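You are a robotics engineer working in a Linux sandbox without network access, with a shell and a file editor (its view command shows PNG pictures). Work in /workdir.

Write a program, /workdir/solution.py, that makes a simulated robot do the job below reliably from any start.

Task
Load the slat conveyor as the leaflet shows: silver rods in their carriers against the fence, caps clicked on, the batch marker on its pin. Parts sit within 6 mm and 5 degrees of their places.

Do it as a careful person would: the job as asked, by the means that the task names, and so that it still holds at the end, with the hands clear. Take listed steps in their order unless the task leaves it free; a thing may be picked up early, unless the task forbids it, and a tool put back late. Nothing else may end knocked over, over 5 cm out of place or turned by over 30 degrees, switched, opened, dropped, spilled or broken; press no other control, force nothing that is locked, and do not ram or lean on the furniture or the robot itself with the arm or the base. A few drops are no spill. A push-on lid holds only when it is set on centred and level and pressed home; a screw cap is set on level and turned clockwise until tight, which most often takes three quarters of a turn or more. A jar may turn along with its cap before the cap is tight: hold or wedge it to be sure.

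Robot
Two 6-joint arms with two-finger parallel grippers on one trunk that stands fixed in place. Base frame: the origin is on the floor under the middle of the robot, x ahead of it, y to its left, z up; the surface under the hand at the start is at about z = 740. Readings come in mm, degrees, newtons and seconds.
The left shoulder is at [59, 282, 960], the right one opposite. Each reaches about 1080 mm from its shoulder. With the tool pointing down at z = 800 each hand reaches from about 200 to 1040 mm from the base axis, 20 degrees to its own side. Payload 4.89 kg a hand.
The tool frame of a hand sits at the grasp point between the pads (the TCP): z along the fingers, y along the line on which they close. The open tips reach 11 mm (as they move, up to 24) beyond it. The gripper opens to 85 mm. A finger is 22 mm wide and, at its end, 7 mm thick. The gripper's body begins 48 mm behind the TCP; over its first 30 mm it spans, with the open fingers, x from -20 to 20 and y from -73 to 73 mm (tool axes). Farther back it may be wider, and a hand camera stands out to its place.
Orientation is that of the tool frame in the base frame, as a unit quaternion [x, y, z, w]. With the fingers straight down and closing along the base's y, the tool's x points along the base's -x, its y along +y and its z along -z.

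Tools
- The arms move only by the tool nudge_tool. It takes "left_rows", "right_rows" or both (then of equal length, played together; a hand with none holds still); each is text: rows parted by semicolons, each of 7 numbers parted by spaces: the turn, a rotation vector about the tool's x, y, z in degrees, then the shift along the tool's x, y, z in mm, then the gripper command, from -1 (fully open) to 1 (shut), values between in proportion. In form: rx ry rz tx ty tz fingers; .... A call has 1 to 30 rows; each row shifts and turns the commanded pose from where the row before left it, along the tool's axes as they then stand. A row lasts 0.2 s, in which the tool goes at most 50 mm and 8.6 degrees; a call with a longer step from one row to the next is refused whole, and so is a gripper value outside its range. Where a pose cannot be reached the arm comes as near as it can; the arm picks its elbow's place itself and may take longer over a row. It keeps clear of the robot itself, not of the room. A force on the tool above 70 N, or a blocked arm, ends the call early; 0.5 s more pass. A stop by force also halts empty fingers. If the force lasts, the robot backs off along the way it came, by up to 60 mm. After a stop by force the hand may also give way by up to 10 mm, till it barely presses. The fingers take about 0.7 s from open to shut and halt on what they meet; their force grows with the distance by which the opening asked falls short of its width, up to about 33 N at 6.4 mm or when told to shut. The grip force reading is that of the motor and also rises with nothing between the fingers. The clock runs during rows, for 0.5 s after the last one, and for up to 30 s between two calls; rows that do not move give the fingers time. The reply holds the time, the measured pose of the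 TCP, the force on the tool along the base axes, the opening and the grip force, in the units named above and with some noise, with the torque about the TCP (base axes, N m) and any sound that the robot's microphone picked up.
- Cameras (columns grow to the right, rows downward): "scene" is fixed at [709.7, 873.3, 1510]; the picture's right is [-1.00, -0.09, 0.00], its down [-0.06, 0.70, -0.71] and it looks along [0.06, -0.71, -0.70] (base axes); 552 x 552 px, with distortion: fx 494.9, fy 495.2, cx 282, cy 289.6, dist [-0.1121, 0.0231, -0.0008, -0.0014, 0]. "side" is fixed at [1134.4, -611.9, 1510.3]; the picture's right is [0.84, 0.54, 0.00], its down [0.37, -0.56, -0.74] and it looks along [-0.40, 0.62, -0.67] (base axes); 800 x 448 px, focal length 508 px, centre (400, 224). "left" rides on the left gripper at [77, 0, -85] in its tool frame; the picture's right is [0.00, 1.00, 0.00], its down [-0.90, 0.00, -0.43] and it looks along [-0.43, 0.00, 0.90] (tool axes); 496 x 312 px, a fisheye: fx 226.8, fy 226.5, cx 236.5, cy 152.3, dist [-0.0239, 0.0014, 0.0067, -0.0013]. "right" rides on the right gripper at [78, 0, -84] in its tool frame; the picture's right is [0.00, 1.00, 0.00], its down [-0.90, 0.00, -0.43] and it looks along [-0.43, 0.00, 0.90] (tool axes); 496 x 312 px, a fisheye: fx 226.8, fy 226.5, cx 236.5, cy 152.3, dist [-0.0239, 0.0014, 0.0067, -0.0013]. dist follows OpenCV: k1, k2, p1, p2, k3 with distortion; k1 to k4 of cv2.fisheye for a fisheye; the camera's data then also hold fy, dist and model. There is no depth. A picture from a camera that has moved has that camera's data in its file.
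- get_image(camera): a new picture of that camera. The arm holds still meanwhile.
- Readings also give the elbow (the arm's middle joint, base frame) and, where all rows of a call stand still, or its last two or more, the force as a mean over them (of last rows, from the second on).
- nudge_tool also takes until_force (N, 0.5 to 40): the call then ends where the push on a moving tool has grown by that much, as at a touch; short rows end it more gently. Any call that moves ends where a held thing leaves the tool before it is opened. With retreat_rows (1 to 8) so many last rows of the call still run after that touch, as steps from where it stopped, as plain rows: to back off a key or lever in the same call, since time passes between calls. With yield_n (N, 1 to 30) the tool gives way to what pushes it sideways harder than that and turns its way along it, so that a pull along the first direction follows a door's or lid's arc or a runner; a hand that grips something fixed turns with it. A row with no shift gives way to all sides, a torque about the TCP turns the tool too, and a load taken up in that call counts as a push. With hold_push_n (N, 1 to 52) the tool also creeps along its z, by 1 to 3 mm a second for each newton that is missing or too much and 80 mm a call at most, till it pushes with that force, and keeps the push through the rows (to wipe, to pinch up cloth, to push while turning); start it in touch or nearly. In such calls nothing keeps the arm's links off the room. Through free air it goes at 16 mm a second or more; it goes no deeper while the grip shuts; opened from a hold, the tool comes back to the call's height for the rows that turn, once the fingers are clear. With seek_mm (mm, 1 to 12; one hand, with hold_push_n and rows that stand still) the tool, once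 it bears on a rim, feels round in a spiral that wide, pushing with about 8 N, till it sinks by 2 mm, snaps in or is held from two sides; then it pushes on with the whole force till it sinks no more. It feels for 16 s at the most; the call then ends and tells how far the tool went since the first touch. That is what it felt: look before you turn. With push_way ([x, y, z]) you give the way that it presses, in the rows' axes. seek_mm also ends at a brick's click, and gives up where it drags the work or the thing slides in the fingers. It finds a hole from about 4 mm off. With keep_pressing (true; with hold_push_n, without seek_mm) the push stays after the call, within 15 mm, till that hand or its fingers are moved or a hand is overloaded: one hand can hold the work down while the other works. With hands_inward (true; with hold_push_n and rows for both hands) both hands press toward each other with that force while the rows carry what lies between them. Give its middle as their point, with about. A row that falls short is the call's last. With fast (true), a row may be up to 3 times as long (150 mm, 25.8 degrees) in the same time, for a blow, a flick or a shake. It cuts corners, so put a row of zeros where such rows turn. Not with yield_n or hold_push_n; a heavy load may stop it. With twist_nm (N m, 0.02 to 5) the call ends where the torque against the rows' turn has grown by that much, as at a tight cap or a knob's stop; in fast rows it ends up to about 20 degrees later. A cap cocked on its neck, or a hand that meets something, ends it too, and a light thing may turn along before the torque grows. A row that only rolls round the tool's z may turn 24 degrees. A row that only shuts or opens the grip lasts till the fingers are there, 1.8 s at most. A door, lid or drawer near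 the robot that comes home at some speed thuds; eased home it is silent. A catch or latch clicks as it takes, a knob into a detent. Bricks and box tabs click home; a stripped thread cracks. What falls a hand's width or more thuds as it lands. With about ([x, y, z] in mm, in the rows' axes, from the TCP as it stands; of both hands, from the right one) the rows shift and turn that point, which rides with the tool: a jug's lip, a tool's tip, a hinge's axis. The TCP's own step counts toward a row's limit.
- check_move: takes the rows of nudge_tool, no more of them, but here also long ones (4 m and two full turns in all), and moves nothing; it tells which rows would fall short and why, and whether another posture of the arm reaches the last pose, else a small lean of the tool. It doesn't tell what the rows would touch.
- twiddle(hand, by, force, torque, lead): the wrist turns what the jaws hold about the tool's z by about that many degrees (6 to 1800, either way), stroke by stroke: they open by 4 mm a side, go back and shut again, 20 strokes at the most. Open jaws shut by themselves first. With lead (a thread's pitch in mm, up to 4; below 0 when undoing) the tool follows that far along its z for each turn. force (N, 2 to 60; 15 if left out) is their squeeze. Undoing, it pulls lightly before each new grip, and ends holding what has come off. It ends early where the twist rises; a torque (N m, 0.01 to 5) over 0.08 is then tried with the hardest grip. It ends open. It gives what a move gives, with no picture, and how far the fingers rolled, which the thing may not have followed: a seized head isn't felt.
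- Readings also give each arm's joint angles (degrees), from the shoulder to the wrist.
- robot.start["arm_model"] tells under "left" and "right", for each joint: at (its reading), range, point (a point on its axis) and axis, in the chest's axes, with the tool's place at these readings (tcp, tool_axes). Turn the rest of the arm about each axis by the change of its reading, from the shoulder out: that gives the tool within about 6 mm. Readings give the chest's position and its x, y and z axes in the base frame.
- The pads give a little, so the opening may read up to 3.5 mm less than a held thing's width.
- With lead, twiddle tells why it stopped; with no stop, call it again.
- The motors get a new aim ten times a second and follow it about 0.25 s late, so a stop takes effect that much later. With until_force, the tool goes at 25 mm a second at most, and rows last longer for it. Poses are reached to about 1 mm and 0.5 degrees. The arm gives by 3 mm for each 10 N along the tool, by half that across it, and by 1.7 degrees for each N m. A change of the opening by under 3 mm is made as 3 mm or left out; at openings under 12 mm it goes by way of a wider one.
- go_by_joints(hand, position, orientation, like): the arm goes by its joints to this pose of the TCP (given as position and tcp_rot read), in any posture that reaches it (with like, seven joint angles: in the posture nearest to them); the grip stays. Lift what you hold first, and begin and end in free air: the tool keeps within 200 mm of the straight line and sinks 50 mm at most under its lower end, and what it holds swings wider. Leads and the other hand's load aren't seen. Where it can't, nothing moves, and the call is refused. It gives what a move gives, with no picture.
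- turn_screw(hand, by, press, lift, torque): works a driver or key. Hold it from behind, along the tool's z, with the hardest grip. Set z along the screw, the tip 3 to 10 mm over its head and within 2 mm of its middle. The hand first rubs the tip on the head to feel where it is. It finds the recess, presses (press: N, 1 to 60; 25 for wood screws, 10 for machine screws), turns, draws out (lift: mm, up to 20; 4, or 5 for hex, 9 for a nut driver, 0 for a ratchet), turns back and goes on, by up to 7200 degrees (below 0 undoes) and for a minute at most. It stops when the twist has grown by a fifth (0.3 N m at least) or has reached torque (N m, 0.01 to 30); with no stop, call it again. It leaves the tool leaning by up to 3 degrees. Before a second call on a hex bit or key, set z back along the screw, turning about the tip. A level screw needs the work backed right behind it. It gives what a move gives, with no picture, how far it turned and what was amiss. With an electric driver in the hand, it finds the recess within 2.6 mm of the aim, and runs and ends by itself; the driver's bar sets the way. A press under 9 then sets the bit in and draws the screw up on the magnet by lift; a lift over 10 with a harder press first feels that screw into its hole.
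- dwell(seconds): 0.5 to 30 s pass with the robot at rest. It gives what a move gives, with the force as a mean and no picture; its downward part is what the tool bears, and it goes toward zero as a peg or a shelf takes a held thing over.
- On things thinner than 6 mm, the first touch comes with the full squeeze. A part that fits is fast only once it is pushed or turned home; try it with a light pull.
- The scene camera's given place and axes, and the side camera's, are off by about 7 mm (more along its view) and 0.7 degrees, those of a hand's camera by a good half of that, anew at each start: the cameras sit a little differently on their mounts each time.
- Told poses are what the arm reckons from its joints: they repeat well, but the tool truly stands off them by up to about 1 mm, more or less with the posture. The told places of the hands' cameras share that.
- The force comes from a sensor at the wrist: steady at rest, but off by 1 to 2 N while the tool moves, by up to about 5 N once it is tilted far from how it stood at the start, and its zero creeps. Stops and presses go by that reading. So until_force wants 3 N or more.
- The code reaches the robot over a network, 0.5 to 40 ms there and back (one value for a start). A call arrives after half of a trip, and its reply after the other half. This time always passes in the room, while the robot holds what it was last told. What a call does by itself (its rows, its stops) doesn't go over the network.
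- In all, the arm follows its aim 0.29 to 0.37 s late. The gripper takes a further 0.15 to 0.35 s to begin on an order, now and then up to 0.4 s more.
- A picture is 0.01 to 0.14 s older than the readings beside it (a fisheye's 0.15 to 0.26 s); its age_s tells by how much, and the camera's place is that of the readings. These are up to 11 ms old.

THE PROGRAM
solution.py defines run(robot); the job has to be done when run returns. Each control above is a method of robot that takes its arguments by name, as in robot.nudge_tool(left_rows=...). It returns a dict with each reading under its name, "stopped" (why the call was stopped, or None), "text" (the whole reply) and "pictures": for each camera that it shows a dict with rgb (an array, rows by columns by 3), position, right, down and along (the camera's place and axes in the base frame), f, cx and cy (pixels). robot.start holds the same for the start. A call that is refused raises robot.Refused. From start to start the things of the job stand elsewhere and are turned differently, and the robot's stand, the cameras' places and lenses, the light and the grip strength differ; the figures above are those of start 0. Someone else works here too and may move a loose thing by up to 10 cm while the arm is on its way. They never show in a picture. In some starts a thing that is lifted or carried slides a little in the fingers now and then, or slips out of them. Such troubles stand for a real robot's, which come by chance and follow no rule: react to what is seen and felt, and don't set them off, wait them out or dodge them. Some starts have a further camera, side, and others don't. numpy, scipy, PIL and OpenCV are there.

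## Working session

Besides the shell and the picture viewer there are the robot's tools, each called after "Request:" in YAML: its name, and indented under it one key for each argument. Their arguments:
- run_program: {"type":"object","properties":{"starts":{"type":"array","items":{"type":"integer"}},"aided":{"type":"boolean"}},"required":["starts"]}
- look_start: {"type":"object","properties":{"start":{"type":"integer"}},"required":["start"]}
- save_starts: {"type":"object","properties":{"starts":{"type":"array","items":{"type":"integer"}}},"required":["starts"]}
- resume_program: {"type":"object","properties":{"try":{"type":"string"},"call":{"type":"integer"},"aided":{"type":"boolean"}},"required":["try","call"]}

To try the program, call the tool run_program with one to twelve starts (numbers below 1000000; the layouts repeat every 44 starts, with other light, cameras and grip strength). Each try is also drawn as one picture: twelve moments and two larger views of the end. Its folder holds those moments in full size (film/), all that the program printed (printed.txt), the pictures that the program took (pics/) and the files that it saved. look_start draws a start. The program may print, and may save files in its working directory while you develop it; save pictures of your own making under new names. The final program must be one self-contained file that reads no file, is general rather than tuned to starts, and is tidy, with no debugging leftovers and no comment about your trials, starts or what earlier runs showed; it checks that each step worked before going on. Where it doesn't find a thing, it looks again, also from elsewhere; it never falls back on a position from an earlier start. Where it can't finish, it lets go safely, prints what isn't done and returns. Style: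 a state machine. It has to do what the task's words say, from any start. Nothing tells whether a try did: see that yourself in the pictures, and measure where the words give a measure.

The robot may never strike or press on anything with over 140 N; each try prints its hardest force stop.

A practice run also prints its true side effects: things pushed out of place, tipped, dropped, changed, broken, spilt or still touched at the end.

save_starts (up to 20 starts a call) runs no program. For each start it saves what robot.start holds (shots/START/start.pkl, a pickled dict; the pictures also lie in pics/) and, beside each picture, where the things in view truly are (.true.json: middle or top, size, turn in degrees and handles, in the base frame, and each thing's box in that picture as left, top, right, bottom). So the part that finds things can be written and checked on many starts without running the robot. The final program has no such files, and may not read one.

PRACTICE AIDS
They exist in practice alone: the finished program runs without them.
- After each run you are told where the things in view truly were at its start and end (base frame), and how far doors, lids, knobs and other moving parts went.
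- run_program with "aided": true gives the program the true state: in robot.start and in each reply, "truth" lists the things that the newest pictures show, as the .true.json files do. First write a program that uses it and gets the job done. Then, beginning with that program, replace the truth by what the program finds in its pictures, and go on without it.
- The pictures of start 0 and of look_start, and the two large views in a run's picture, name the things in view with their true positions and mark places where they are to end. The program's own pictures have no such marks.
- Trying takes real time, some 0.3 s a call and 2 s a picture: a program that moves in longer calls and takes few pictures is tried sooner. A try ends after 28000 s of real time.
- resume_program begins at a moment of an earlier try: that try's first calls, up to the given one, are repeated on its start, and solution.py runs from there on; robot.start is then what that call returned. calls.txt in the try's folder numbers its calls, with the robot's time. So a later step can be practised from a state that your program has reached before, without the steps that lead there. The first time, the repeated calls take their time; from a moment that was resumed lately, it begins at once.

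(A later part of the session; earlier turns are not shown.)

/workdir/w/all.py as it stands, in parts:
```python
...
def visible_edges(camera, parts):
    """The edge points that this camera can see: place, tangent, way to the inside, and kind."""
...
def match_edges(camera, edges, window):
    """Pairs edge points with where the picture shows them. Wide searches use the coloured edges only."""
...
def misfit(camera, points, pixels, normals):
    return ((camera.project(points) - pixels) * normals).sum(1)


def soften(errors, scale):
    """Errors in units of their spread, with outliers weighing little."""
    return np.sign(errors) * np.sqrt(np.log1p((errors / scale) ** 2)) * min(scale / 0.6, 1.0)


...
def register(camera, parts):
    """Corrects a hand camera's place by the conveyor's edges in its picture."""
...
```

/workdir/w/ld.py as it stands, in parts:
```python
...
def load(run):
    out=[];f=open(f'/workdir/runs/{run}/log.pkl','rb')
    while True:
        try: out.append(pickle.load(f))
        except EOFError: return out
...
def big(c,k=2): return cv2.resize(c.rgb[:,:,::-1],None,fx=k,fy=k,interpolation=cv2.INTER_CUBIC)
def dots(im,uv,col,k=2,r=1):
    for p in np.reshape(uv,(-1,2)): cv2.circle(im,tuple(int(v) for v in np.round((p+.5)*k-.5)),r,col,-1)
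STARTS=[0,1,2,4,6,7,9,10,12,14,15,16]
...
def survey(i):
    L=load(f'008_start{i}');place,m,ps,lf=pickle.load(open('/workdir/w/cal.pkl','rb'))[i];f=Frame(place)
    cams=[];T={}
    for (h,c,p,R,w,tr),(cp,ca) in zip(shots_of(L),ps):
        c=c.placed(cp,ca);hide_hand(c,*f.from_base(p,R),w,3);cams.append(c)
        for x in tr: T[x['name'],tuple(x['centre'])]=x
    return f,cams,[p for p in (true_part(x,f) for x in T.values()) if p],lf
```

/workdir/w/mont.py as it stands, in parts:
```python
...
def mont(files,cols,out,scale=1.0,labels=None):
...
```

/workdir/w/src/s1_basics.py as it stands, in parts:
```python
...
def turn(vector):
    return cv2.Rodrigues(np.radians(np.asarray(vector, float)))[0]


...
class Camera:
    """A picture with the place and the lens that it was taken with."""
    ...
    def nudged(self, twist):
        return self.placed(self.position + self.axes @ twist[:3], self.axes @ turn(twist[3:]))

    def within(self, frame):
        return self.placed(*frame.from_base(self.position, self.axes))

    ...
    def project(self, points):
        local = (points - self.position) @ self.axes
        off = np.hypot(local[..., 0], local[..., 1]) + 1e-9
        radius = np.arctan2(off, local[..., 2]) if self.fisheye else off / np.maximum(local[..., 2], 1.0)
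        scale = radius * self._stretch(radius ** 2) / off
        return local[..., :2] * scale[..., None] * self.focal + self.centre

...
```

```bash
cd /workdir && cat w/src/s5_parts.py w/ld.py w/dev_log.py w/coll.py w/p1.py w/c1.py
```

```text
# ---------------------------------------------------------------- seeing the parts

def over_conveyor(eye, points):
    """Whether the lines of sight to the points pass through the conveyor's bounding box."""
    with np.errstate(divide="ignore", invalid="ignore"):
        near, far = ((np.array(corner) - eye) / (points - eye) for corner in ((-70, -272, 0), (66, 272, 118)))
    return np.minimum(near, far).max(-1) < np.minimum(np.maximum(near, far).min(-1), 1.1)


def silveriness(camera):
    """About 100 on bare metal and 0 on the table, which is greener than the rods and never as bright."""
    rgb = camera.rgb.astype(np.float32) + 4.0
    tint, light = np.log((0.7 * rgb[..., 0] + 0.3 * rgb[..., 2]) / rgb[..., 1]), np.log(rgb.mean(2))
    pixels = grid(np.arange(2, rgb.shape[1], 4), np.arange(2, rgb.shape[0], 4))
    spots = camera.on_level(pixels, 0.0)
    table = (sample(camera.usable, pixels) > 0.99) & ~over_conveyor(camera.position, spots) & (spots[:, 0] < 120)
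    table &= ((spots[:, :2] > TABLE_AREA[0] + 30) & (spots[:, :2] < TABLE_AREA[1] - 30)).all(1)
    if table.sum() < 200:
        return np.zeros_like(tint)
    pixels = pixels[table]
    tints, lights = sample(tint, pixels), sample(light, pixels)
    columns, rows = np.meshgrid(np.arange(rgb.shape[1]), np.arange(rgb.shape[0]))
    u, v = ((np.stack([columns, rows], -1) - camera.centre) / camera.focal).transpose(2, 0, 1)
    terms = np.stack([1 + 0 * u, u, v, u * u + v * v], -1).astype(np.float32)
    basis, plain = sample(terms, pixels), np.abs(tints - np.percentile(tints, 35)) < 0.04
    for _ in range(3):
        weights = np.linalg.solve(basis[plain].T @ basis[plain] + np.diag([1e-3, 5, 5, 5]), basis[plain].T @ tints[plain])
        plain = np.abs(tints - basis @ weights) < 0.025
    glare = np.clip((light - np.percentile(lights[plain], 90) - 0.05) / 0.2, 0, 1)
    return 100 * np.clip(np.maximum((tint - terms @ weights) / 0.085, glare), -0.4, 1.25).astype(np.float32)


def likeness(camera, colour):
    """The picture as one number a pixel: about 100 on a part of this colour, whatever its shading."""
    key = "like " + colour
    if key not in camera.channels:
        camera.channels[key] = (silveriness(camera) if colour == "silver" else
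                                150 * channel(camera, colour) / (camera.rgb.max(2).astype(np.float32) + 25.0))
    return camera.channels[key]


def outline(part, eye):
    """Points on the part's silhouette, with their tangents and the way into the part."""
    profile = part.profile
    runs = np.diff(profile, axis=0)
    normals = unit(runs[:, ::-1] * (-1, 1))
    offset = eye - part.centre
    along, toward = offset @ part.axis, offset - (offset @ part.axis) * part.axis
    away, toward = np.linalg.norm(toward), unit(toward + 1e-6 * part.radial(np.array(0.0)))
    aside = np.cross(part.axis, toward)
    points, tangents, inward = [], [], []
    for (station, radius), run, normal in zip(profile, runs, normals):
        cosine = (radius - normal[0] * (along - station) / max(normal[1], 1e-6)) / max(away, 1e-6)
        if run[0] > 0 and abs(cosine) < 1:
            shares = np.linspace(3.0, run[0] - 3.0, int(run[0] / 4) + 1)[:, None] / run[0]
            for side in (-1, 1):
                radial = cosine * toward + side * np.sqrt(1 - cosine ** 2) * aside
                points.append((station + shares * run[0]) * part.axis + (radius + shares * run[1]) * radial)
                tangents.append(0 * shares + unit(run[0] * part.axis + run[1] * radial))
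                inward.append(0 * shares - radial)
    angles = np.radians(np.arange(0, 360, 10))[:, None]
    ring = np.cos(angles) * toward + np.sin(angles) * aside
    for (station, radius), first, second in zip(profile[1:-1], normals, normals[1:]):
        if part.kind != "rod" or abs(station) == part.half:
            rim = station * part.axis + radius * ring
            faces = [normal[0] * part.axis + normal[1] * ring for normal in (first, second)]
            edge = np.prod([((offset - rim) * face).sum(1) for face in faces], axis=0) < 0
            points.append(rim[edge])
            tangents.append(np.cross(part.axis, ring[edge]))
            inward.append(-(faces[0] + faces[1])[edge])
    return part.centre + np.vstack(points), np.vstack(tangents), np.vstack(inward)


def clear_outline(part, camera, others):
    """The outline without what is hidden. A rod shows only where the table lies behind it."""
    points, tangents, inward = outline(part, camera.position)
    keep = sample(camera.usable, camera.project(points)) > 0.99
    if keep.any():
        material, early = material_seen(camera.position, (points - 2.5 * unit(inward))[keep], others)
        keep[keep] = (material == NOTHING) | ((early < -1.0) & (part.kind != "rod") & (material != WHEEL)
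                                              & ((material != RAIL) | (part.colour != "yellow")))
    return points[keep], tangents[keep], inward[keep]


@dataclass
class Fit:
    part: Part
    quality: float = 0.0
    count: int = 0
    growth: float = 0.0
    stations: np.ndarray = None
    bulges: np.ndarray = None


def fit_part(part, cameras, others, shifts, turns, windows=(6.0, 3.0, 2.0), growth=0.5):
    """Moves a part until its outline matches the pictures. Shifts and turns are its freedoms, by their spreads."""
    shifts, turns = np.reshape(shifts, (-1, 3)), np.reshape(turns, (-1, 3))
    others = [other for other in others if np.linalg.norm(other.centre - part.centre) < 260]

    def placed(values):
        rotation = turn(values[len(shifts):-1] @ turns)
        return replace(part, centre=part.centre + values[:len(shifts)] @ shifts, axis=rotation @ part.axis), rotation

    def errors(values):
        moved, rotation = placed(values)
        return np.concatenate([misfit(camera, moved.centre + (local + values[-1] * growth * outward) @ rotation.T,
                                      pixels, normals) for camera, local, outward, pixels, normals in matches])

    values = np.zeros(len(shifts) + len(turns) + 1)
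    for window in windows:
        (moved, rotation), matches, count = placed(values), [], 0
        for camera in cameras:
            points, tangents, inward = clear_outline(moved, camera, others)
            if len(points) >= 8:
                outward = -unit(inward)
                scale = camera.focal[0] / np.linalg.norm(moved.centre - camera.position)
                pixels, normals = edge_normals(camera, points + values[-1] * growth * outward, tangents, inward)
                pixels, found = locate_edges(camera, likeness(camera, part.colour), pixels, normals,
                                             max(window * scale, 1.5), least=7.0)
                matches.append((camera, (points - moved.centre)[found] @ rotation, outward[found] @ rotation,
                                pixels[found], normals[found]))
                count += len(points)
        if sum(len(match[1]) for match in matches) < 8:
            return Fit(part, count=count)
        values = least_squares(lambda v: np.r_[soften(errors(v), max(window / 3, 0.7)), v], values, max_nfev=10).x
    error = errors(values)
    local, outward = (np.vstack([match[i] for match in matches]) for i in (1, 2))
    pixel = np.concatenate([np.full(len(match[1]), np.linalg.norm(moved.centre - match[0].position) / match[0].focal[0])
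                            for match in matches])
    flank = np.abs(outward @ part.axis) < 0.1
    return Fit(placed(values)[0], (np.abs(error) < 1.0).sum() / count, count, values[-1] * growth,
               (local @ part.axis)[flank], (error * pixel)[flank])


def seeing(cameras, point, most=4):
    """The nearest cameras that have the point in view."""
    able = [camera for camera in cameras if sample(camera.usable, camera.project(point[None]))[0] > 0.5]
    return sorted(able, key=lambda camera: np.linalg.norm(camera.position - point))[:most]


def fit_resting(part, cameras, others, reach=5.0, windows=(6.0, 3.0, 2.0), growth=0.5):
    """Fits a part that lies or stands at a known height."""
    turns = [Z * min(20.0, 60.0 * reach / part.half)] if abs(part.axis[2]) < 0.9 else []
    return fit_part(part, cameras, others, np.diag([reach, reach, 0.4]), turns, windows, growth)


def neck_evidence(fit, part):
    """How much slimmer the rod's back end is than its front end, in mm, for a fit without a neck."""
    def step(side):
        depth = part.half - side * fit.stations
        tip, shank = fit.bulges[depth < 14.5], fit.bulges[(depth > 21) & (depth < 48)]
        return np.median(tip) - np.median(shank) if min(len(tip), len(shank)) >= 3 else np.nan

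    back, front = step(-1), step(1)
    return np.nan_to_num(np.nan_to_num(back, nan=NECK_STEP / 2) - np.nan_to_num(front, nan=NECK_STEP / 2))


class PlainRod(Part):
    """A rod whose necked end is not yet known."""

    @property
    def profile(self):
        return np.array([(-self.half, 0.0), (-self.half, self.radius), (self.half, self.radius), (self.half, 0.0)])


def rod_candidates(cameras, cell=3.0):
    """Middles and axes of long silver streaks on the table, best first."""
    xs, ys = (np.arange(low, high, cell) for low, high in TABLE_AREA.T)
    spots = grid(xs, ys, [12.0])
    total, weight = np.zeros(len(spots)), np.zeros(len(spots))
    for camera in cameras:
        pixels = camera.project(spots)
        trust = (sample(camera.usable, pixels) > 0.99) & ~over_conveyor(camera.position, spots)
        trust = trust * (300.0 / np.linalg.norm(spots - camera.position, axis=1)) ** 4
        total += trust * np.clip(sample(likeness(camera, "silver"), pixels) / 100, 0, 1)
        weight += trust
    silver = np.where(weight > 0.05, total / (weight + 1e-9), 0.4).reshape(len(xs), len(ys)).astype(np.float32)
    offsets = grid(np.arange(-36, 37), np.arange(-36, 37)) * cell
    angles, scores = np.arange(0.0, 180.0, 3.0), []
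    for angle in angles:
        along, across = np.abs(offsets @ level(angle)[:2]), np.abs(offsets @ level(angle + 90)[:2])
        core = (along < 88) & (across < 8)
        flanks = (along < 88) & (across > 17) & (across < 26)
        tips = (along > 94) & (along < 105) & (across < 8)
        kernel = core / core.sum() - 0.8 * flanks / flanks.sum() - 0.2 * tips / tips.sum()
        scores.append(cv2.filter2D(silver, -1, kernel.reshape(73, 73).astype(np.float32), borderType=cv2.BORDER_REPLICATE))
    best, way = np.max(scores, 0).ravel(), angles[np.argmax(scores, 0).ravel()]
    found = []
    while best.max() > 0.3 and len(found) < 14:
        at = best.argmax()
        found.append(PlainRod("rod", 25, spots[at], level(way[at])))
        best[found[-1].distance(spots) < 8.0] = 0.0
    return found


def find_rods(cameras, others):
    """The rods that lie on the table. A rod's doubt tells how unsure it is which end is which."""
    rods = []
    for rough in rod_candidates(cameras):
        views = list({id(camera): camera for end in (-70, 0, 70)
                      for camera in seeing(cameras, rough.centre + end * rough.axis, 3)}.values())
        fit = fit_part(rough, views, others, np.diag([8.0, 8.0, 3.0]), [Z * 4.0], (8.0, 4.0), growth=4.0)
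        size = min(set(SLOT_SIZES), key=lambda size: abs(size - rough.size - 2 * fit.growth))
        plain = replace(fit.part, size=size, centre=np.r_[fit.part.centre[:2], size / 2])
        fit = fit_resting(plain, views, others, windows=(4.0, 3.5))
        if fit.quality > 0.4 and fit.count > 60 and all(rod.distance(fit.part.centre) > 3 for rod in rods):
            evidence = neck_evidence(fit, fit.part)
            rods.append(Part("rod", size, fit.part.centre, fit.part.axis * (1 if evidence > 0 else -1),
                             doubt=1.0 - abs(evidence) / NECK_STEP))
            rods[-1].dbg = (fit.quality, fit.count, fit.growth, evidence)
    return rods


def colour_candidates(part, cameras):
    """Places at which several pictures agree on a patch of the part's colour."""
    masks = [colour_mask(camera, part.colour) * camera.usable for camera in cameras]
    rest = min(part.half, part.radius)
    heights = [rest, part.half, BELT_TOP + rest, NOTCH_BOTTOM + 2 * rest]
    spots = []
    for camera, mask in zip(cameras, masks):
        _, _, stats, middles = cv2.connectedComponentsWithStats(mask.astype(np.uint8))
        for area, middle in zip(stats[1:, cv2.CC_STAT_AREA], middles[1:]):
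            for height in heights if area > 25 else []:
                spot = camera.on_level(middle, height)
                full = 4 * part.radius * part.half * (camera.focal[0] / np.linalg.norm(spot - camera.position)) ** 2
                on_table = (spot[:2] > TABLE_AREA[0] - 15).all() and (spot[:2] < TABLE_AREA[1]).all()
                if 0.2 < area / full < 2.6 and on_table and (height < BELT_TOP or -135 < spot[0] < 66):
                    spots.append(spot)
    if not spots:
        return []
    spots, votes = np.array(spots), 0.0
    for camera, mask in zip(cameras, masks):
        pixels = camera.project(spots)
        open_view = (sample(camera.usable, pixels) > 0.99) & (material_seen(camera.position, spots, [])[1] < 5.0)
        votes = votes + open_view * (2 * sample(cv2.GaussianBlur(mask, (0, 0), 2.0), pixels) - 1)
    found = []
    for at in np.argsort(-votes + spots[:, 2] / 200):
        if votes[at] > 0.5 and all(np.linalg.norm(spots[at] - spot) > 1.6 * part.radius for spot in found):
            found.append(spots[at])
    return found


def find_coloured(model, cameras, others):
    """The caps of one colour, or the marker, standing or lying."""
    parts = []
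    for spot in colour_candidates(model, cameras):
        if any(other.colour == model.colour and other.distance(spot) < 8 for other in others + parts):
            continue
        views, floor = seeing(cameras, spot), 0.0 if spot[2] < BELT_TOP else BELT_TOP
        standing = replace(model, centre=np.r_[spot[:2], floor + model.half], axis=-Z)
        fits = [fit_resting(standing, views, others)]
        if fits[0].quality < 0.8:
            fits += [fit_resting(replace(model, centre=np.r_[spot[:2], floor + model.radius], axis=level(angle)),
                                 views, others) for angle in range(0, 180 if model.kind == "cap" else 360, 30)]
        fit = max(fits, key=lambda fit: fit.quality)
        if fit.quality > 0.5:
            parts.append(fit.part)
            parts[-1].dbg = (fit.quality, fit.count, fit.growth, len(fits))
    return parts
import pickle,numpy as np,sys,glob,time,cv2,os
np.set_printoptions(precision=2,suppress=True,linewidth=200)
import types
S=types.ModuleType('S');sys.modules['S']=S
exec(compile(''.join(open(f).read() for f in sorted(glob.glob('/workdir/w/src/s*.py'))),'/workdir/w/all.py','exec'),S.__dict__)
open('/workdir/w/all.py','w').write(''.join(open(f).read() for f in sorted(glob.glob('/workdir/w/src/s*.py'))))
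from S import *
from mont import mont
def load(run):
    out=[];f=open(f'/workdir/runs/{run}/log.pkl','rb')
    while True:
        try: out.append(pickle.load(f))
        except EOFError: return out
def shots_of(L):
    out=[];last=L[0][2]
    for n,kw,r in L:
        if n=='get_image' and kw['camera'] in('left','right'):
            h=kw['camera'];out.append((h,Camera(r['pictures'][h]),np.array(last[h+'_position']),Rotation.from_quat(last[h+'_tcp_rot']).as_matrix(),last[h+'_width'],r.get('truth')))
        elif n!='note' and 'left_position' in r: last=r
    return out
def big(c,k=2): return cv2.resize(c.rgb[:,:,::-1],None,fx=k,fy=k,interpolation=cv2.INTER_CUBIC)
def dots(im,uv,col,k=2,r=1):
    for p in np.reshape(uv,(-1,2)): cv2.circle(im,tuple(int(v) for v in np.round((p+.5)*k-.5)),r,col,-1)
STARTS=[0,1,2,4,6,7,9,10,12,14,15,16]
def true_part(x,f):
    n=x['name'];c=(np.array(x['centre'],float)-f.origin)@f.axes
    t=np.radians(x['tilt']);up=(level(x['yaw']-90)*np.sin(t)+Z*np.cos(t))@f.axes
    if 'silver' in n: return Part('rod',int(x['size'][0]),c,-up)
    if 'cap' in n: return Part('cap',int(x['size'][0])-2,c,-up)
    if 'marker' in n: return Part('marker',28,c,-up)
def survey(i):
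    L=load(f'008_start{i}');place,m,ps,lf=pickle.load(open('/workdir/w/cal.pkl','rb'))[i];f=Frame(place)
    cams=[];T={}
    for (h,c,p,R,w,tr),(cp,ca) in zip(shots_of(L),ps):
        c=c.placed(cp,ca);hide_hand(c,*f.from_base(p,R),w,3);cams.append(c)
        for x in tr: T[x['name'],tuple(x['centre'])]=x
    return f,cams,[p for p in (true_part(x,f) for x in T.values()) if p],lf


# ================= development wrapper (not part of the final file)
import pickle as _pickle, time as _time, traceback as _tb


class _Logged:
    def __init__(s, robot):
        s._r = robot; s.start = robot.start; s.Refused = robot.Refused
        s._f = open('log.pkl', 'wb'); s.n = 0; s.t = 0
        _pickle.dump(('start', {}, dict(robot.start)), s._f)

    def __getattr__(s, name):
        def call(**kw):
            r = getattr(s._r, name)(**kw); s.n += 1; s.t = r.get('time', s.t)
            _pickle.dump((name, kw, dict(r)), s._f); s._f.flush()
            if r.get('stopped') and 'as much as was asked' not in r['stopped']: print('   [call %d t=%.0f] STOP %s' % (s.n, s.t, r['stopped']))
            if r.get('heard'): print('   [call %d t=%.0f] heard %s' % (s.n, s.t, r['heard']))
            return r
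        return call

    def note(s, name, data):
        _pickle.dump(('note', name, data), s._f); s._f.flush()
def masks(rgb):
    hsv=cv2.cvtColor(rgb,cv2.COLOR_RGB2HSV).astype(int);h,s,v=hsv[...,0],hsv[...,1],hsv[...,2]
    return ((h>=4)&(h<=16)&(s>150)&(v>90)),((h>=21)&(h<=34)&(s>120)&(v>90))
def find(cams):
    a=np.radians(np.arange(-90,91,45))
    W=np.array([[sx*58,sy*232+30*np.sin(t),40+33*np.cos(t)] for sx in(-1,1) for sy in(-1,1) for t in a])
    Fe=np.array([[60,y,112] for y in np.linspace(-220,195,12)])
    M=[[cv2.GaussianBlur(m.astype(np.float32),(0,0),2.5) for m in masks(c.rgb)] for c in cams]
    def score(G):
        tot=np.zeros(len(G));c_,s_=np.cos(np.radians(G[:,2:3])),np.sin(np.radians(G[:,2:3]))
        for P,k in((W,0),(Fe,1)):
            Q=np.stack([G[:,:1]+c_*P[:,0]-s_*P[:,1],G[:,1:2]+s_*P[:,0]+c_*P[:,1],np.broadcast_to(740+P[:,2],(len(G),len(P)))],-1)
            for c,m in zip(cams,M): tot+=sample(m[k],c.project(Q)).mean(1)
        return tot
    G=grid(np.arange(700,1200,15.),np.arange(-250,300,20.),np.arange(-30,31,3.))
    b=G[score(G).argmax()]
    G=b+grid(np.arange(-12,13,2.),np.arange(-20,21,2.),np.arange(-3,3.1,.5))
    s=score(G);return G[s.argmax()]
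VIEWS=[(-170,400,260,0,0),(-100,440,200,-90,0),(-100,290,190,-90,0),(-150,110,230,0,0),(-40,100,195,60,0),(-150,90,150,0,55)]
def run(robot):
    robot=_Logged(robot)
    g=find([Camera(robot.start['pictures'][k]) for k in('scene','left','right')]);print(g)
    fr=Frame([g[0],g[1],740,g[2]]);robot.note('frame',fr.place)
    arms=[Arm(robot,n,fr) for n in('left','right')]
    def park(a): print('park',a.move(np.r_[fr.from_base(np.array([520,a.side*480,1060.]),np.eye(3))[0],0,0],48))
    park(arms[1])
    for a in arms:
        for v in VIEWS:
            p=np.array(v,float)*[1,a.side,1,a.side,1]
            while not a.reaches(p): p[0]-=5
            s=a.move(p,48,rest=2)
            print(a.name,p,s,np.round(a.measured()[0]-p[:3],1),a.reach.solve(fr,p)[:2],a.reading[a.name+'_joint angles'],a.reading['time'])
            a.picture()
        a.move(shifted(a.pose,[0,0,60]));park(a)
from ld import *
E=[];EC=[]
for i in STARTS:
    f,cams,T,lf=survey(i);t=time.time()
    cams=[c for k,c in enumerate(cams)]
    rods=find_rods(cams,[]);t1=time.time()
    col=[]
    for m in (Part('cap',20,X,Z),Part('cap',25,X,Z),Part('cap',32,X,Z),Part('marker',28,X,Z)): col+=find_coloured(m,cams,rods+col)
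    print('start',i,len(rods),len(col),'t %.1f %.1f'%(t1-t,time.time()-t1))
    for p in rods+col:
        q=min([x for x in T if x.kind==p.kind],key=lambda x:np.linalg.norm(x.centre-p.centre));d=p.centre-q.centre
        ang=np.degrees(np.arccos(np.clip(p.axis@q.axis,-1,1)))
        if p.kind=='rod':
            row=[d@q.axis,d@np.cross(Z,q.axis),ang,*p.dbg[:3],abs(p.dbg[3])*np.sign(p.axis@q.axis)];E.append(row)
        else: row=[*d[:2],ang,*p.dbg];EC.append(row)
        if p.size!=q.size or np.abs(row[:3]).max()>2 or row[3]<(.6 if p.kind=='rod' else .8) or (p.kind=='rod' and row[-1]<.9): print('  ',p.name,q.name,p.centre,np.array(row))
for A in(np.array(E),np.array(EC)): print(np.percentile(A,[0,5,50,95,100],axis=0))
from ld import *
res={}
for i in STARTS:
    L=load(f'008_start{i}');t=time.time()
    st=[Camera(L[0][2]['pictures'][k]) for k in('scene','left','right')]
    fr=find_conveyor(st)
    sh=shots_of(L)
    for h,c,p,R,w,_ in sh: hide_hand(c,p,R,w,6)
    t1=time.time()
    f,m,cams,q=calibrate(fr,[(int(h=='right'),c) for h,c,*_ in sh]);t2=time.time()
    lf=find_leaflet([c.within(f) for c in st[:1]]+[cams[k] for k in(2,4,8,10)])
    print(i,f.place,f.place-fr.place,m.ravel(),round(q,2),lf,'t %.1f %.1f %.1f'%(t1-t,t2-t1,time.time()-t2))
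    res[i]=(f.place,m,[(c.position,c.axes) for c in cams],lf)
    if i==int(sys.argv[1]):
        ims=[]
        for c in cams[:6]:
            im=big(c);im[cv2.resize(c.usable,None,fx=2,fy=2)<.5]//=2;im[cv2.resize(c.usable,None,fx=2,fy=2)<.5,0]+=60
            e=visible_edges(c,[]);mt=match_edges(c,e,1.5);dots(im,c.project(e[0]),(0,0,255));er=misfit(c,*mt)
            dots(im,c.project(mt[0]),(255,0,255));dots(im,c.project(mt[0][np.abs(er)<.6]),(0,255,0));ims.append(im)
        mont(ims,2,'m1.png')
pickle.dump(res,open('cal.pkl','wb'))
```

View /workdir/start0/pics/000_scene.png

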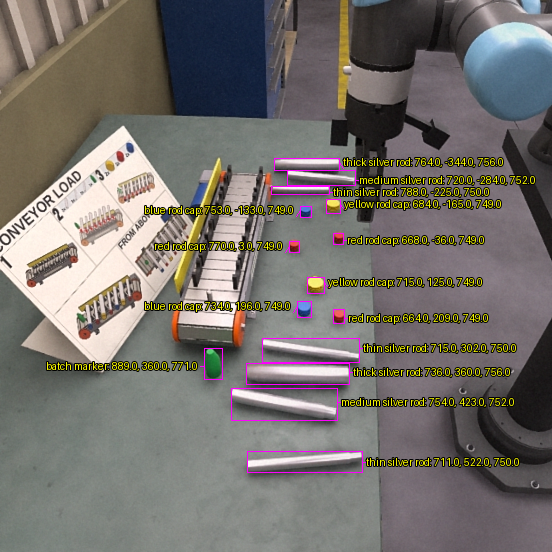

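```bash
cd /workdir/w && cat mont.py && cat > v1.py <<'EOF'
from ld import *
i=int(sys.argv[1])
f,cams,T,lf=survey(i)
print(f.place,lf)
ims=[]
slope=np.array([.5,0,.866])
for c in cams:
    im=big(c,1)
    P=np.array([Y*a+slope*u for a in(-180,180) for u in np.linspace(0,320,30)]+[Y*a+slope*u for u in(0,320) for a in np.linspace(-180,180,30)])@turn(Z*lf[2]).T+np.r_[lf[:2],0]
    dots(im,c.project(P),(0,0,255),1)
    ims.append(im)
mont(ims,3,'m1.png')
EOF
python3 v1.py 4; ls ../start0/pics; cat ../start0/pics/*.true.json 2>/dev/null | head -30; ls ../shots/0/pics; python3 -c "
import json;d=json.load(open('/workdir/shots/0/pics/000_scene.true.json'));print(d if len(str(d))<1500 else str(d)[:1500])"
```

```text
import sys,cv2,numpy as np,os
def mont(files,cols,out,scale=1.0,labels=None):
    ims=[cv2.imread(f) if isinstance(f,str) else f for f in files]
    ims=[cv2.resize(i,None,fx=scale,fy=scale,interpolation=cv2.INTER_CUBIC if scale>1 else cv2.INTER_AREA) for i in ims]
    h=max(i.shape[0] for i in ims);w=max(i.shape[1] for i in ims)
    rows=(len(ims)+cols-1)//cols
    M=np.zeros((rows*h,cols*w,3),np.uint8)
    for k,i in enumerate(ims):
        r,c=divmod(k,cols);M[r*h:r*h+i.shape[0],c*w:c*w+i.shape[1]]=i
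        if labels: cv2.putText(M,str(labels[k]),(c*w+4,r*h+16),0,0.55,(0,255,255),2)
    cv2.imwrite(out,M)
[907.97 149.57 739.52   0.01] [212.   -17.33  11.67]
000_left.json
000_left.png
000_right.json
000_right.png
000_scene.json
000_scene.png
000_side.json
000_side.png
000_left.json
000_left.png
000_left.true.json
000_right.json
000_right.png
000_right.true.json
000_scene.json
000_scene.png
000_scene.true.json
000_side.json
000_side.png
000_side.true.json
{'time_s': 0.0, 'things': [{'name': 'medium silver rod', 'centre': [720.0, -284.0, 752.0], 'size': [25.0, 25.0, 180.0], 'yaw': -95.0, 'tilt': 90, 'foot_top_z': [740.0, 765.0], 'box': [287, 170, 355, 185]}, {'name': 'thin silver rod', 'centre': [711.0, 522.0, 750.0], 'size': [20.0, 20.0, 180.0], 'yaw': -80.0, 'tilt': 90, 'foot_top_z': [740.0, 760.0], 'box': [247, 451, 362, 472]}, {'name': 'thick silver rod', 'centre': [736.0, 360.0, 756.0], 'size': [32.0, 32.0, 180.0], 'yaw': 94.0, 'tilt': 90, 'foot_top_z': [740.0, 772.0], 'box': [246, 363, 349, 384]}, {'name': 'thin silver rod', 'centre': [788.0, -225.0, 750.0], 'size': [20.0, 20.0, 180.0], 'yaw': 95.0, 'tilt': 90, 'foot_top_z': [740.0, 760.0], 'box': [271, 186, 329, 194]}, {'name': 'medium silver rod', 'centre': [754.0, 423.0, 752.0], 'size': [25.0, 25.0, 180.0], 'yaw': -97.0, 'tilt': 90, 'foot_top_z': [740.0, 765.0], 'box': [231, 388, 337, 420]}, {'name': 'thick silver rod', 'centre': [764.0, -344.0, 756.0], 'size': [32.0, 32.0, 180.0], 'yaw': 95.0, 'tilt': 90, 'foot_top_z': [740.0, 772.0], 'box': [274, 158, 339, 170]}, {'name': 'thin silver rod', 'centre': [715.0, 302.0, 750.0], 'size': [20.0, 20.0, 180.0], 'yaw': -95.0, 'tilt': 90, 'foot_top_z': [740.0, 760.0], 'box': [262, 338, 359, 362]}, {'name': 'batch marker', 'centre': [889.0, 360.0, 771.0], 'size': [28.0,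 28.0, 62.0], 'yaw': -72.0, 'tilt': 0, 'foot_top_z': [740.0, 802.0], 'box': [204, 348, 222, 379]}, {'name': 'blue rod cap', 'centre': [734.0, 196.0, 749.0], 'size'
```

View /workdir/w/m1.png

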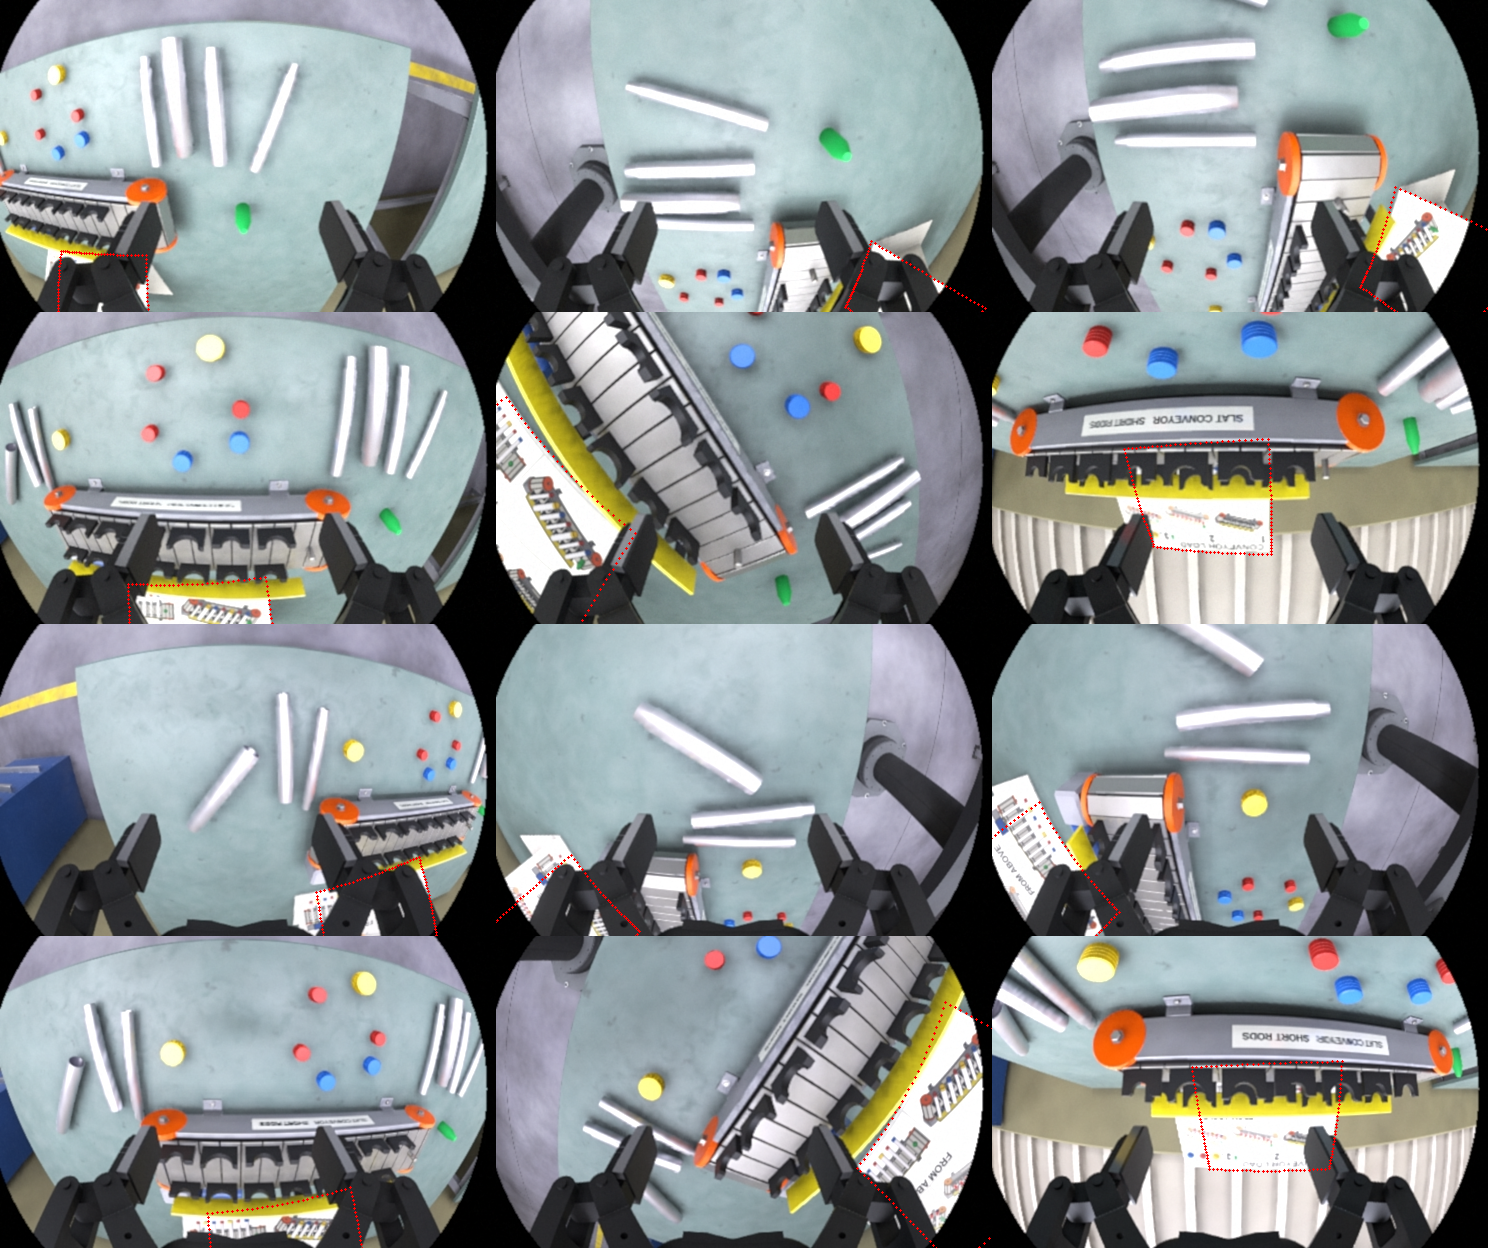

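```bash
cd /workdir/w && cat > v2.py <<'EOF'
from ld import *
from scipy.optimize import minimize
def paper(c):
    p=c.rgb.min(2).astype(np.float32)
    return cv2.GaussianBlur(np.clip(p/np.percentile(p,96)*4-2.6,0,1)*c.usable,(0,0),1.5)
ims=[]
for i in STARTS:
    f,cams,T,lf=survey(i);L=load(f'008_start{i}')
    sc=Camera(L[0][2]['pictures']['scene']).within(f)
    sc=register(sc,[])
    im=big(sc,1)
    slope=np.array([.5,0,.866])
    P=np.array([Y*a+slope*u for a in(-180,180) for u in np.linspace(0,320,30)]+[Y*a+slope*u for u in(0,320) for a in np.linspace(-180,180,30)])@turn(Z*lf[2]).T+np.r_[lf[:2],0]
    dots(im,sc.project(P),(0,0,255),1)
    ims.append(im[60:460,0:330]);print(i,lf,f.place)
mont(ims,4,'m1.png',1.2)
EOF
python3 v2.py
```

```text
0 [254.    52.   -14.17] [908.34  50.46 739.64  -0.1 ]
1 [142.   126.67   5.83] [957.91 -50.75 739.22   0.08]
2 [196.   -25.33  -7.5 ] [908.68  99.62 740.11  -0.04]
4 [212.   -17.33  11.67] [907.97 149.57 739.52   0.01]
6 [194.    -9.33  -5.  ] [908.33   0.77 740.13   0.01]
7 [226.   142.67 -16.67] [958.7   50.89 740.59   0.02]
9 [ 178.   -105.33   -3.33] [1008.02    0.37  739.41    0.19]
10 [220.    97.33 -10.83] [858.13 -49.88 739.2    0.05]
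12 [ 196.   -150.67    5.83] [908.08  99.58 739.08   0.1 ]
14 [198.    20.   -11.67] [857.68 100.16 738.93  -0.03]
15 [186.    33.33   1.67] [908.2   -0.37 739.86   0.15]
16 [246.  -4.   0.] [858.03   0.33 739.16   0.01]
```

View /workdir/w/m1.png

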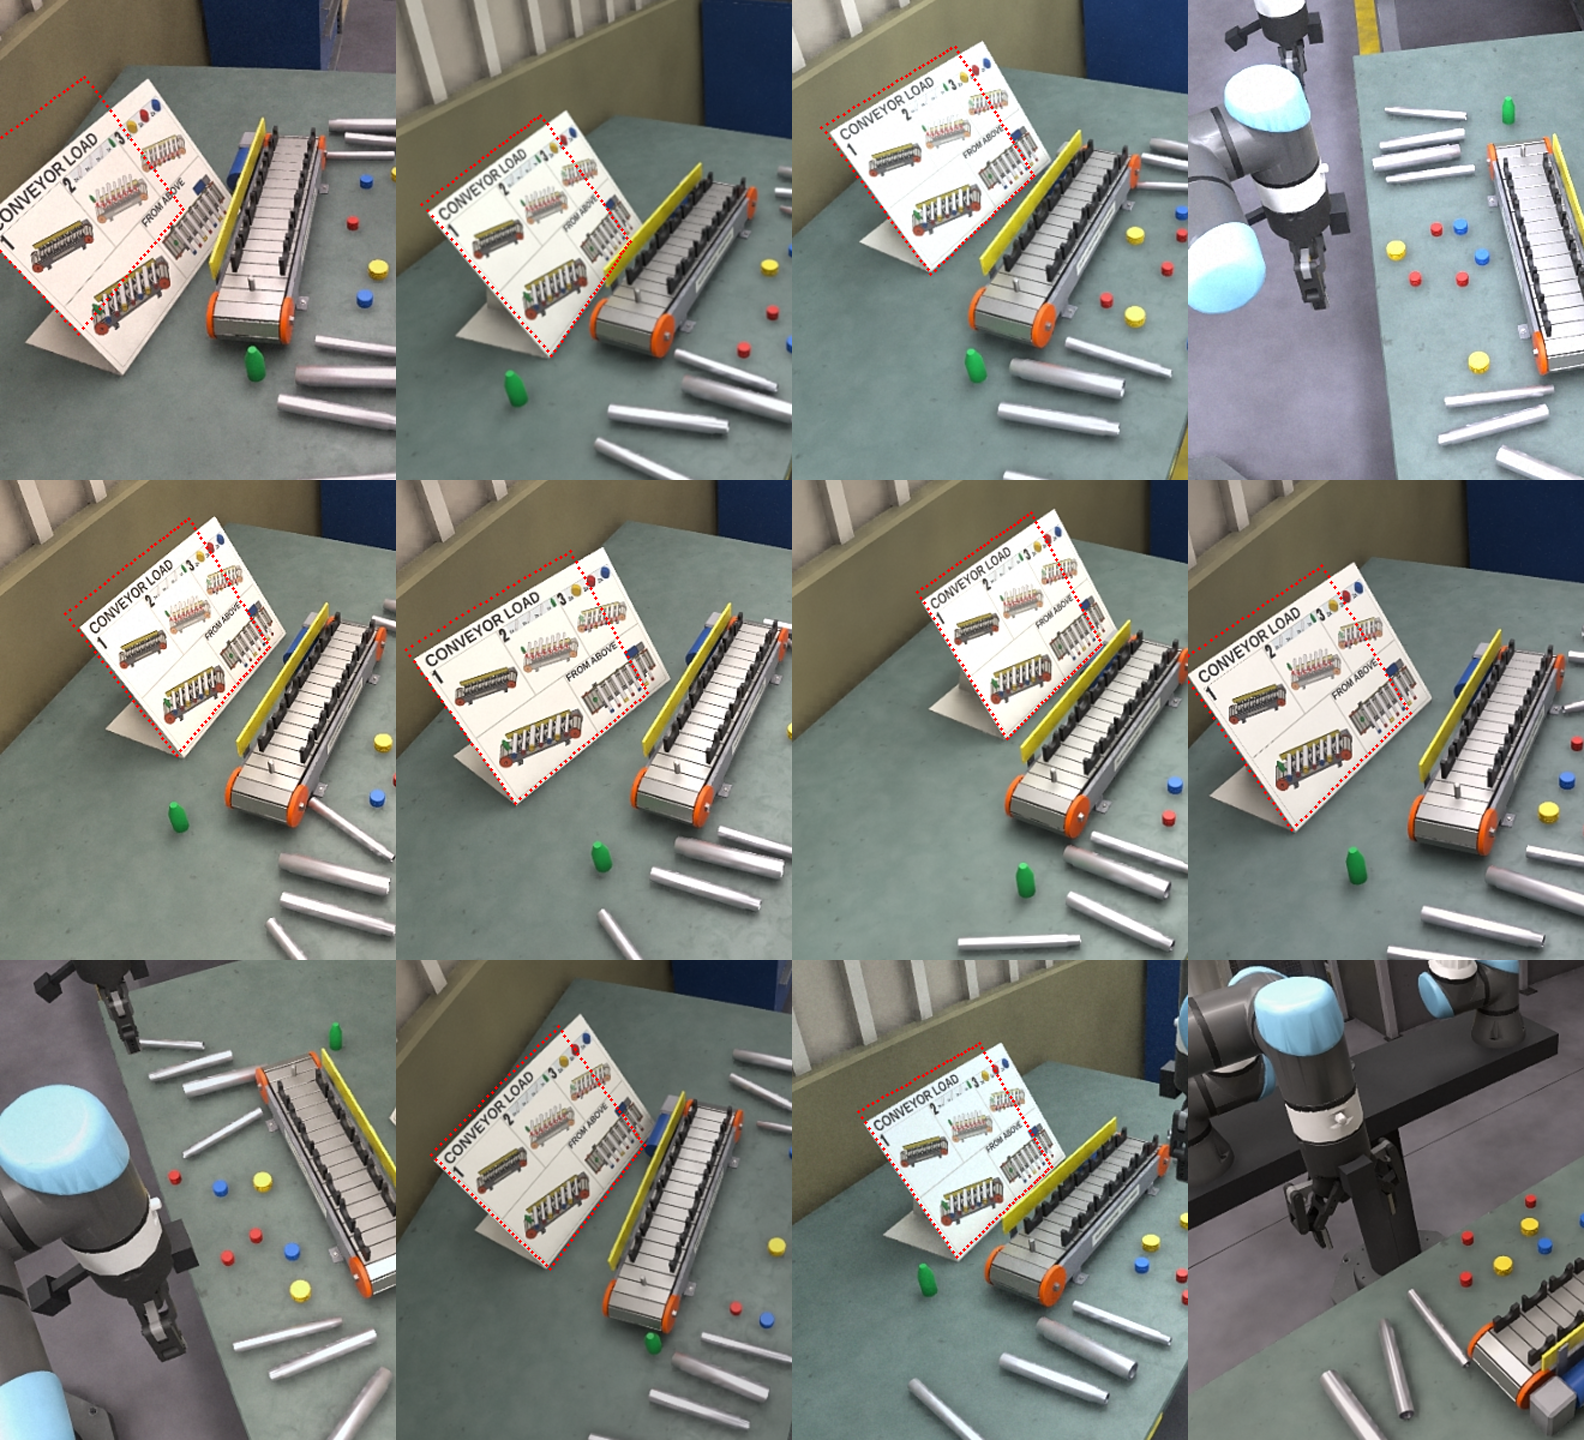

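```bash
cd /workdir/w && cat > v3.py <<'EOF'
from ld import *
D={6:((0,480),[(79,628),(216,517),(286,636),(183,757)]),7:((396,480),[(413,658),(604,547),(670,679),(517,805)]),10:((1188,480),[(1190,689),(1354,562),(1431,692),(1295,831)]),14:((396,960),[(435,1158),(581,1014),(677,1108),(549,1268)]),2:((792,0),[(829,133),(981,41),(1051,155),(934,274)])}
for i,(o,uv) in D.items():
    f,cams,T,lf=survey(i);L=load(f'008_start{i}')
    sc=Camera(L[0][2]['pictures']['scene']).within(f)
    for w in (8,4,2,1.5):
        e=visible_edges(sc,[]);m=match_edges(sc,e,w)
        v=least_squares(lambda v:np.r_[soften(misfit(sc.nudged(v*[7,7,10,.7,.7,.7]),*m),w/4),v],np.zeros(6)).x;sc=sc.nudged(v*[7,7,10,.7,.7,.7])
    uv=(np.array(uv)-o+.5)/1.2-.5+[0,60]
    def P(v):
        s=np.array([np.sin(np.radians(v[5])),0,np.cos(np.radians(v[5]))])
        return np.array([Y*v[3]/2+s*v[4],-Y*v[3]/2+s*v[4],-Y*v[3]/2,Y*v[3]/2])@turn(Z*v[2]).T+np.r_[v[:2],0]
    r=least_squares(lambda v:(sc.project(P(v))-uv).ravel(),[*lf,400,300,30]);print(i,r.x,r.fun)
EOF
python3 v3.py
```

```text
6 [188.11 -31.34  -5.18 418.1  302.94  29.94] [ 0.45 -0.61 -0.4   0.54  0.32 -0.63 -0.41  0.73]
7 [208.05 118.06 -17.61 423.4  305.27  29.76] [ 0.7   0.35 -0.62 -0.62  0.58  0.32 -0.67 -0.09]
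10 [223.97  60.7   -8.82 448.73 288.15  30.27] [-0.3  -1.68  0.51  1.94 -0.62 -1.63  0.38  1.49]
14 [160.67 -45.57 -13.79 468.95 297.67  48.44] [-3.43  2.51  2.38 -0.65 -1.14  2.09  2.44 -3.93]
2 [188.94 -67.32  -6.68 437.55 304.42  30.73] [ 0.19  1.47 -0.36 -1.72  0.47  1.38 -0.26 -1.27]
```

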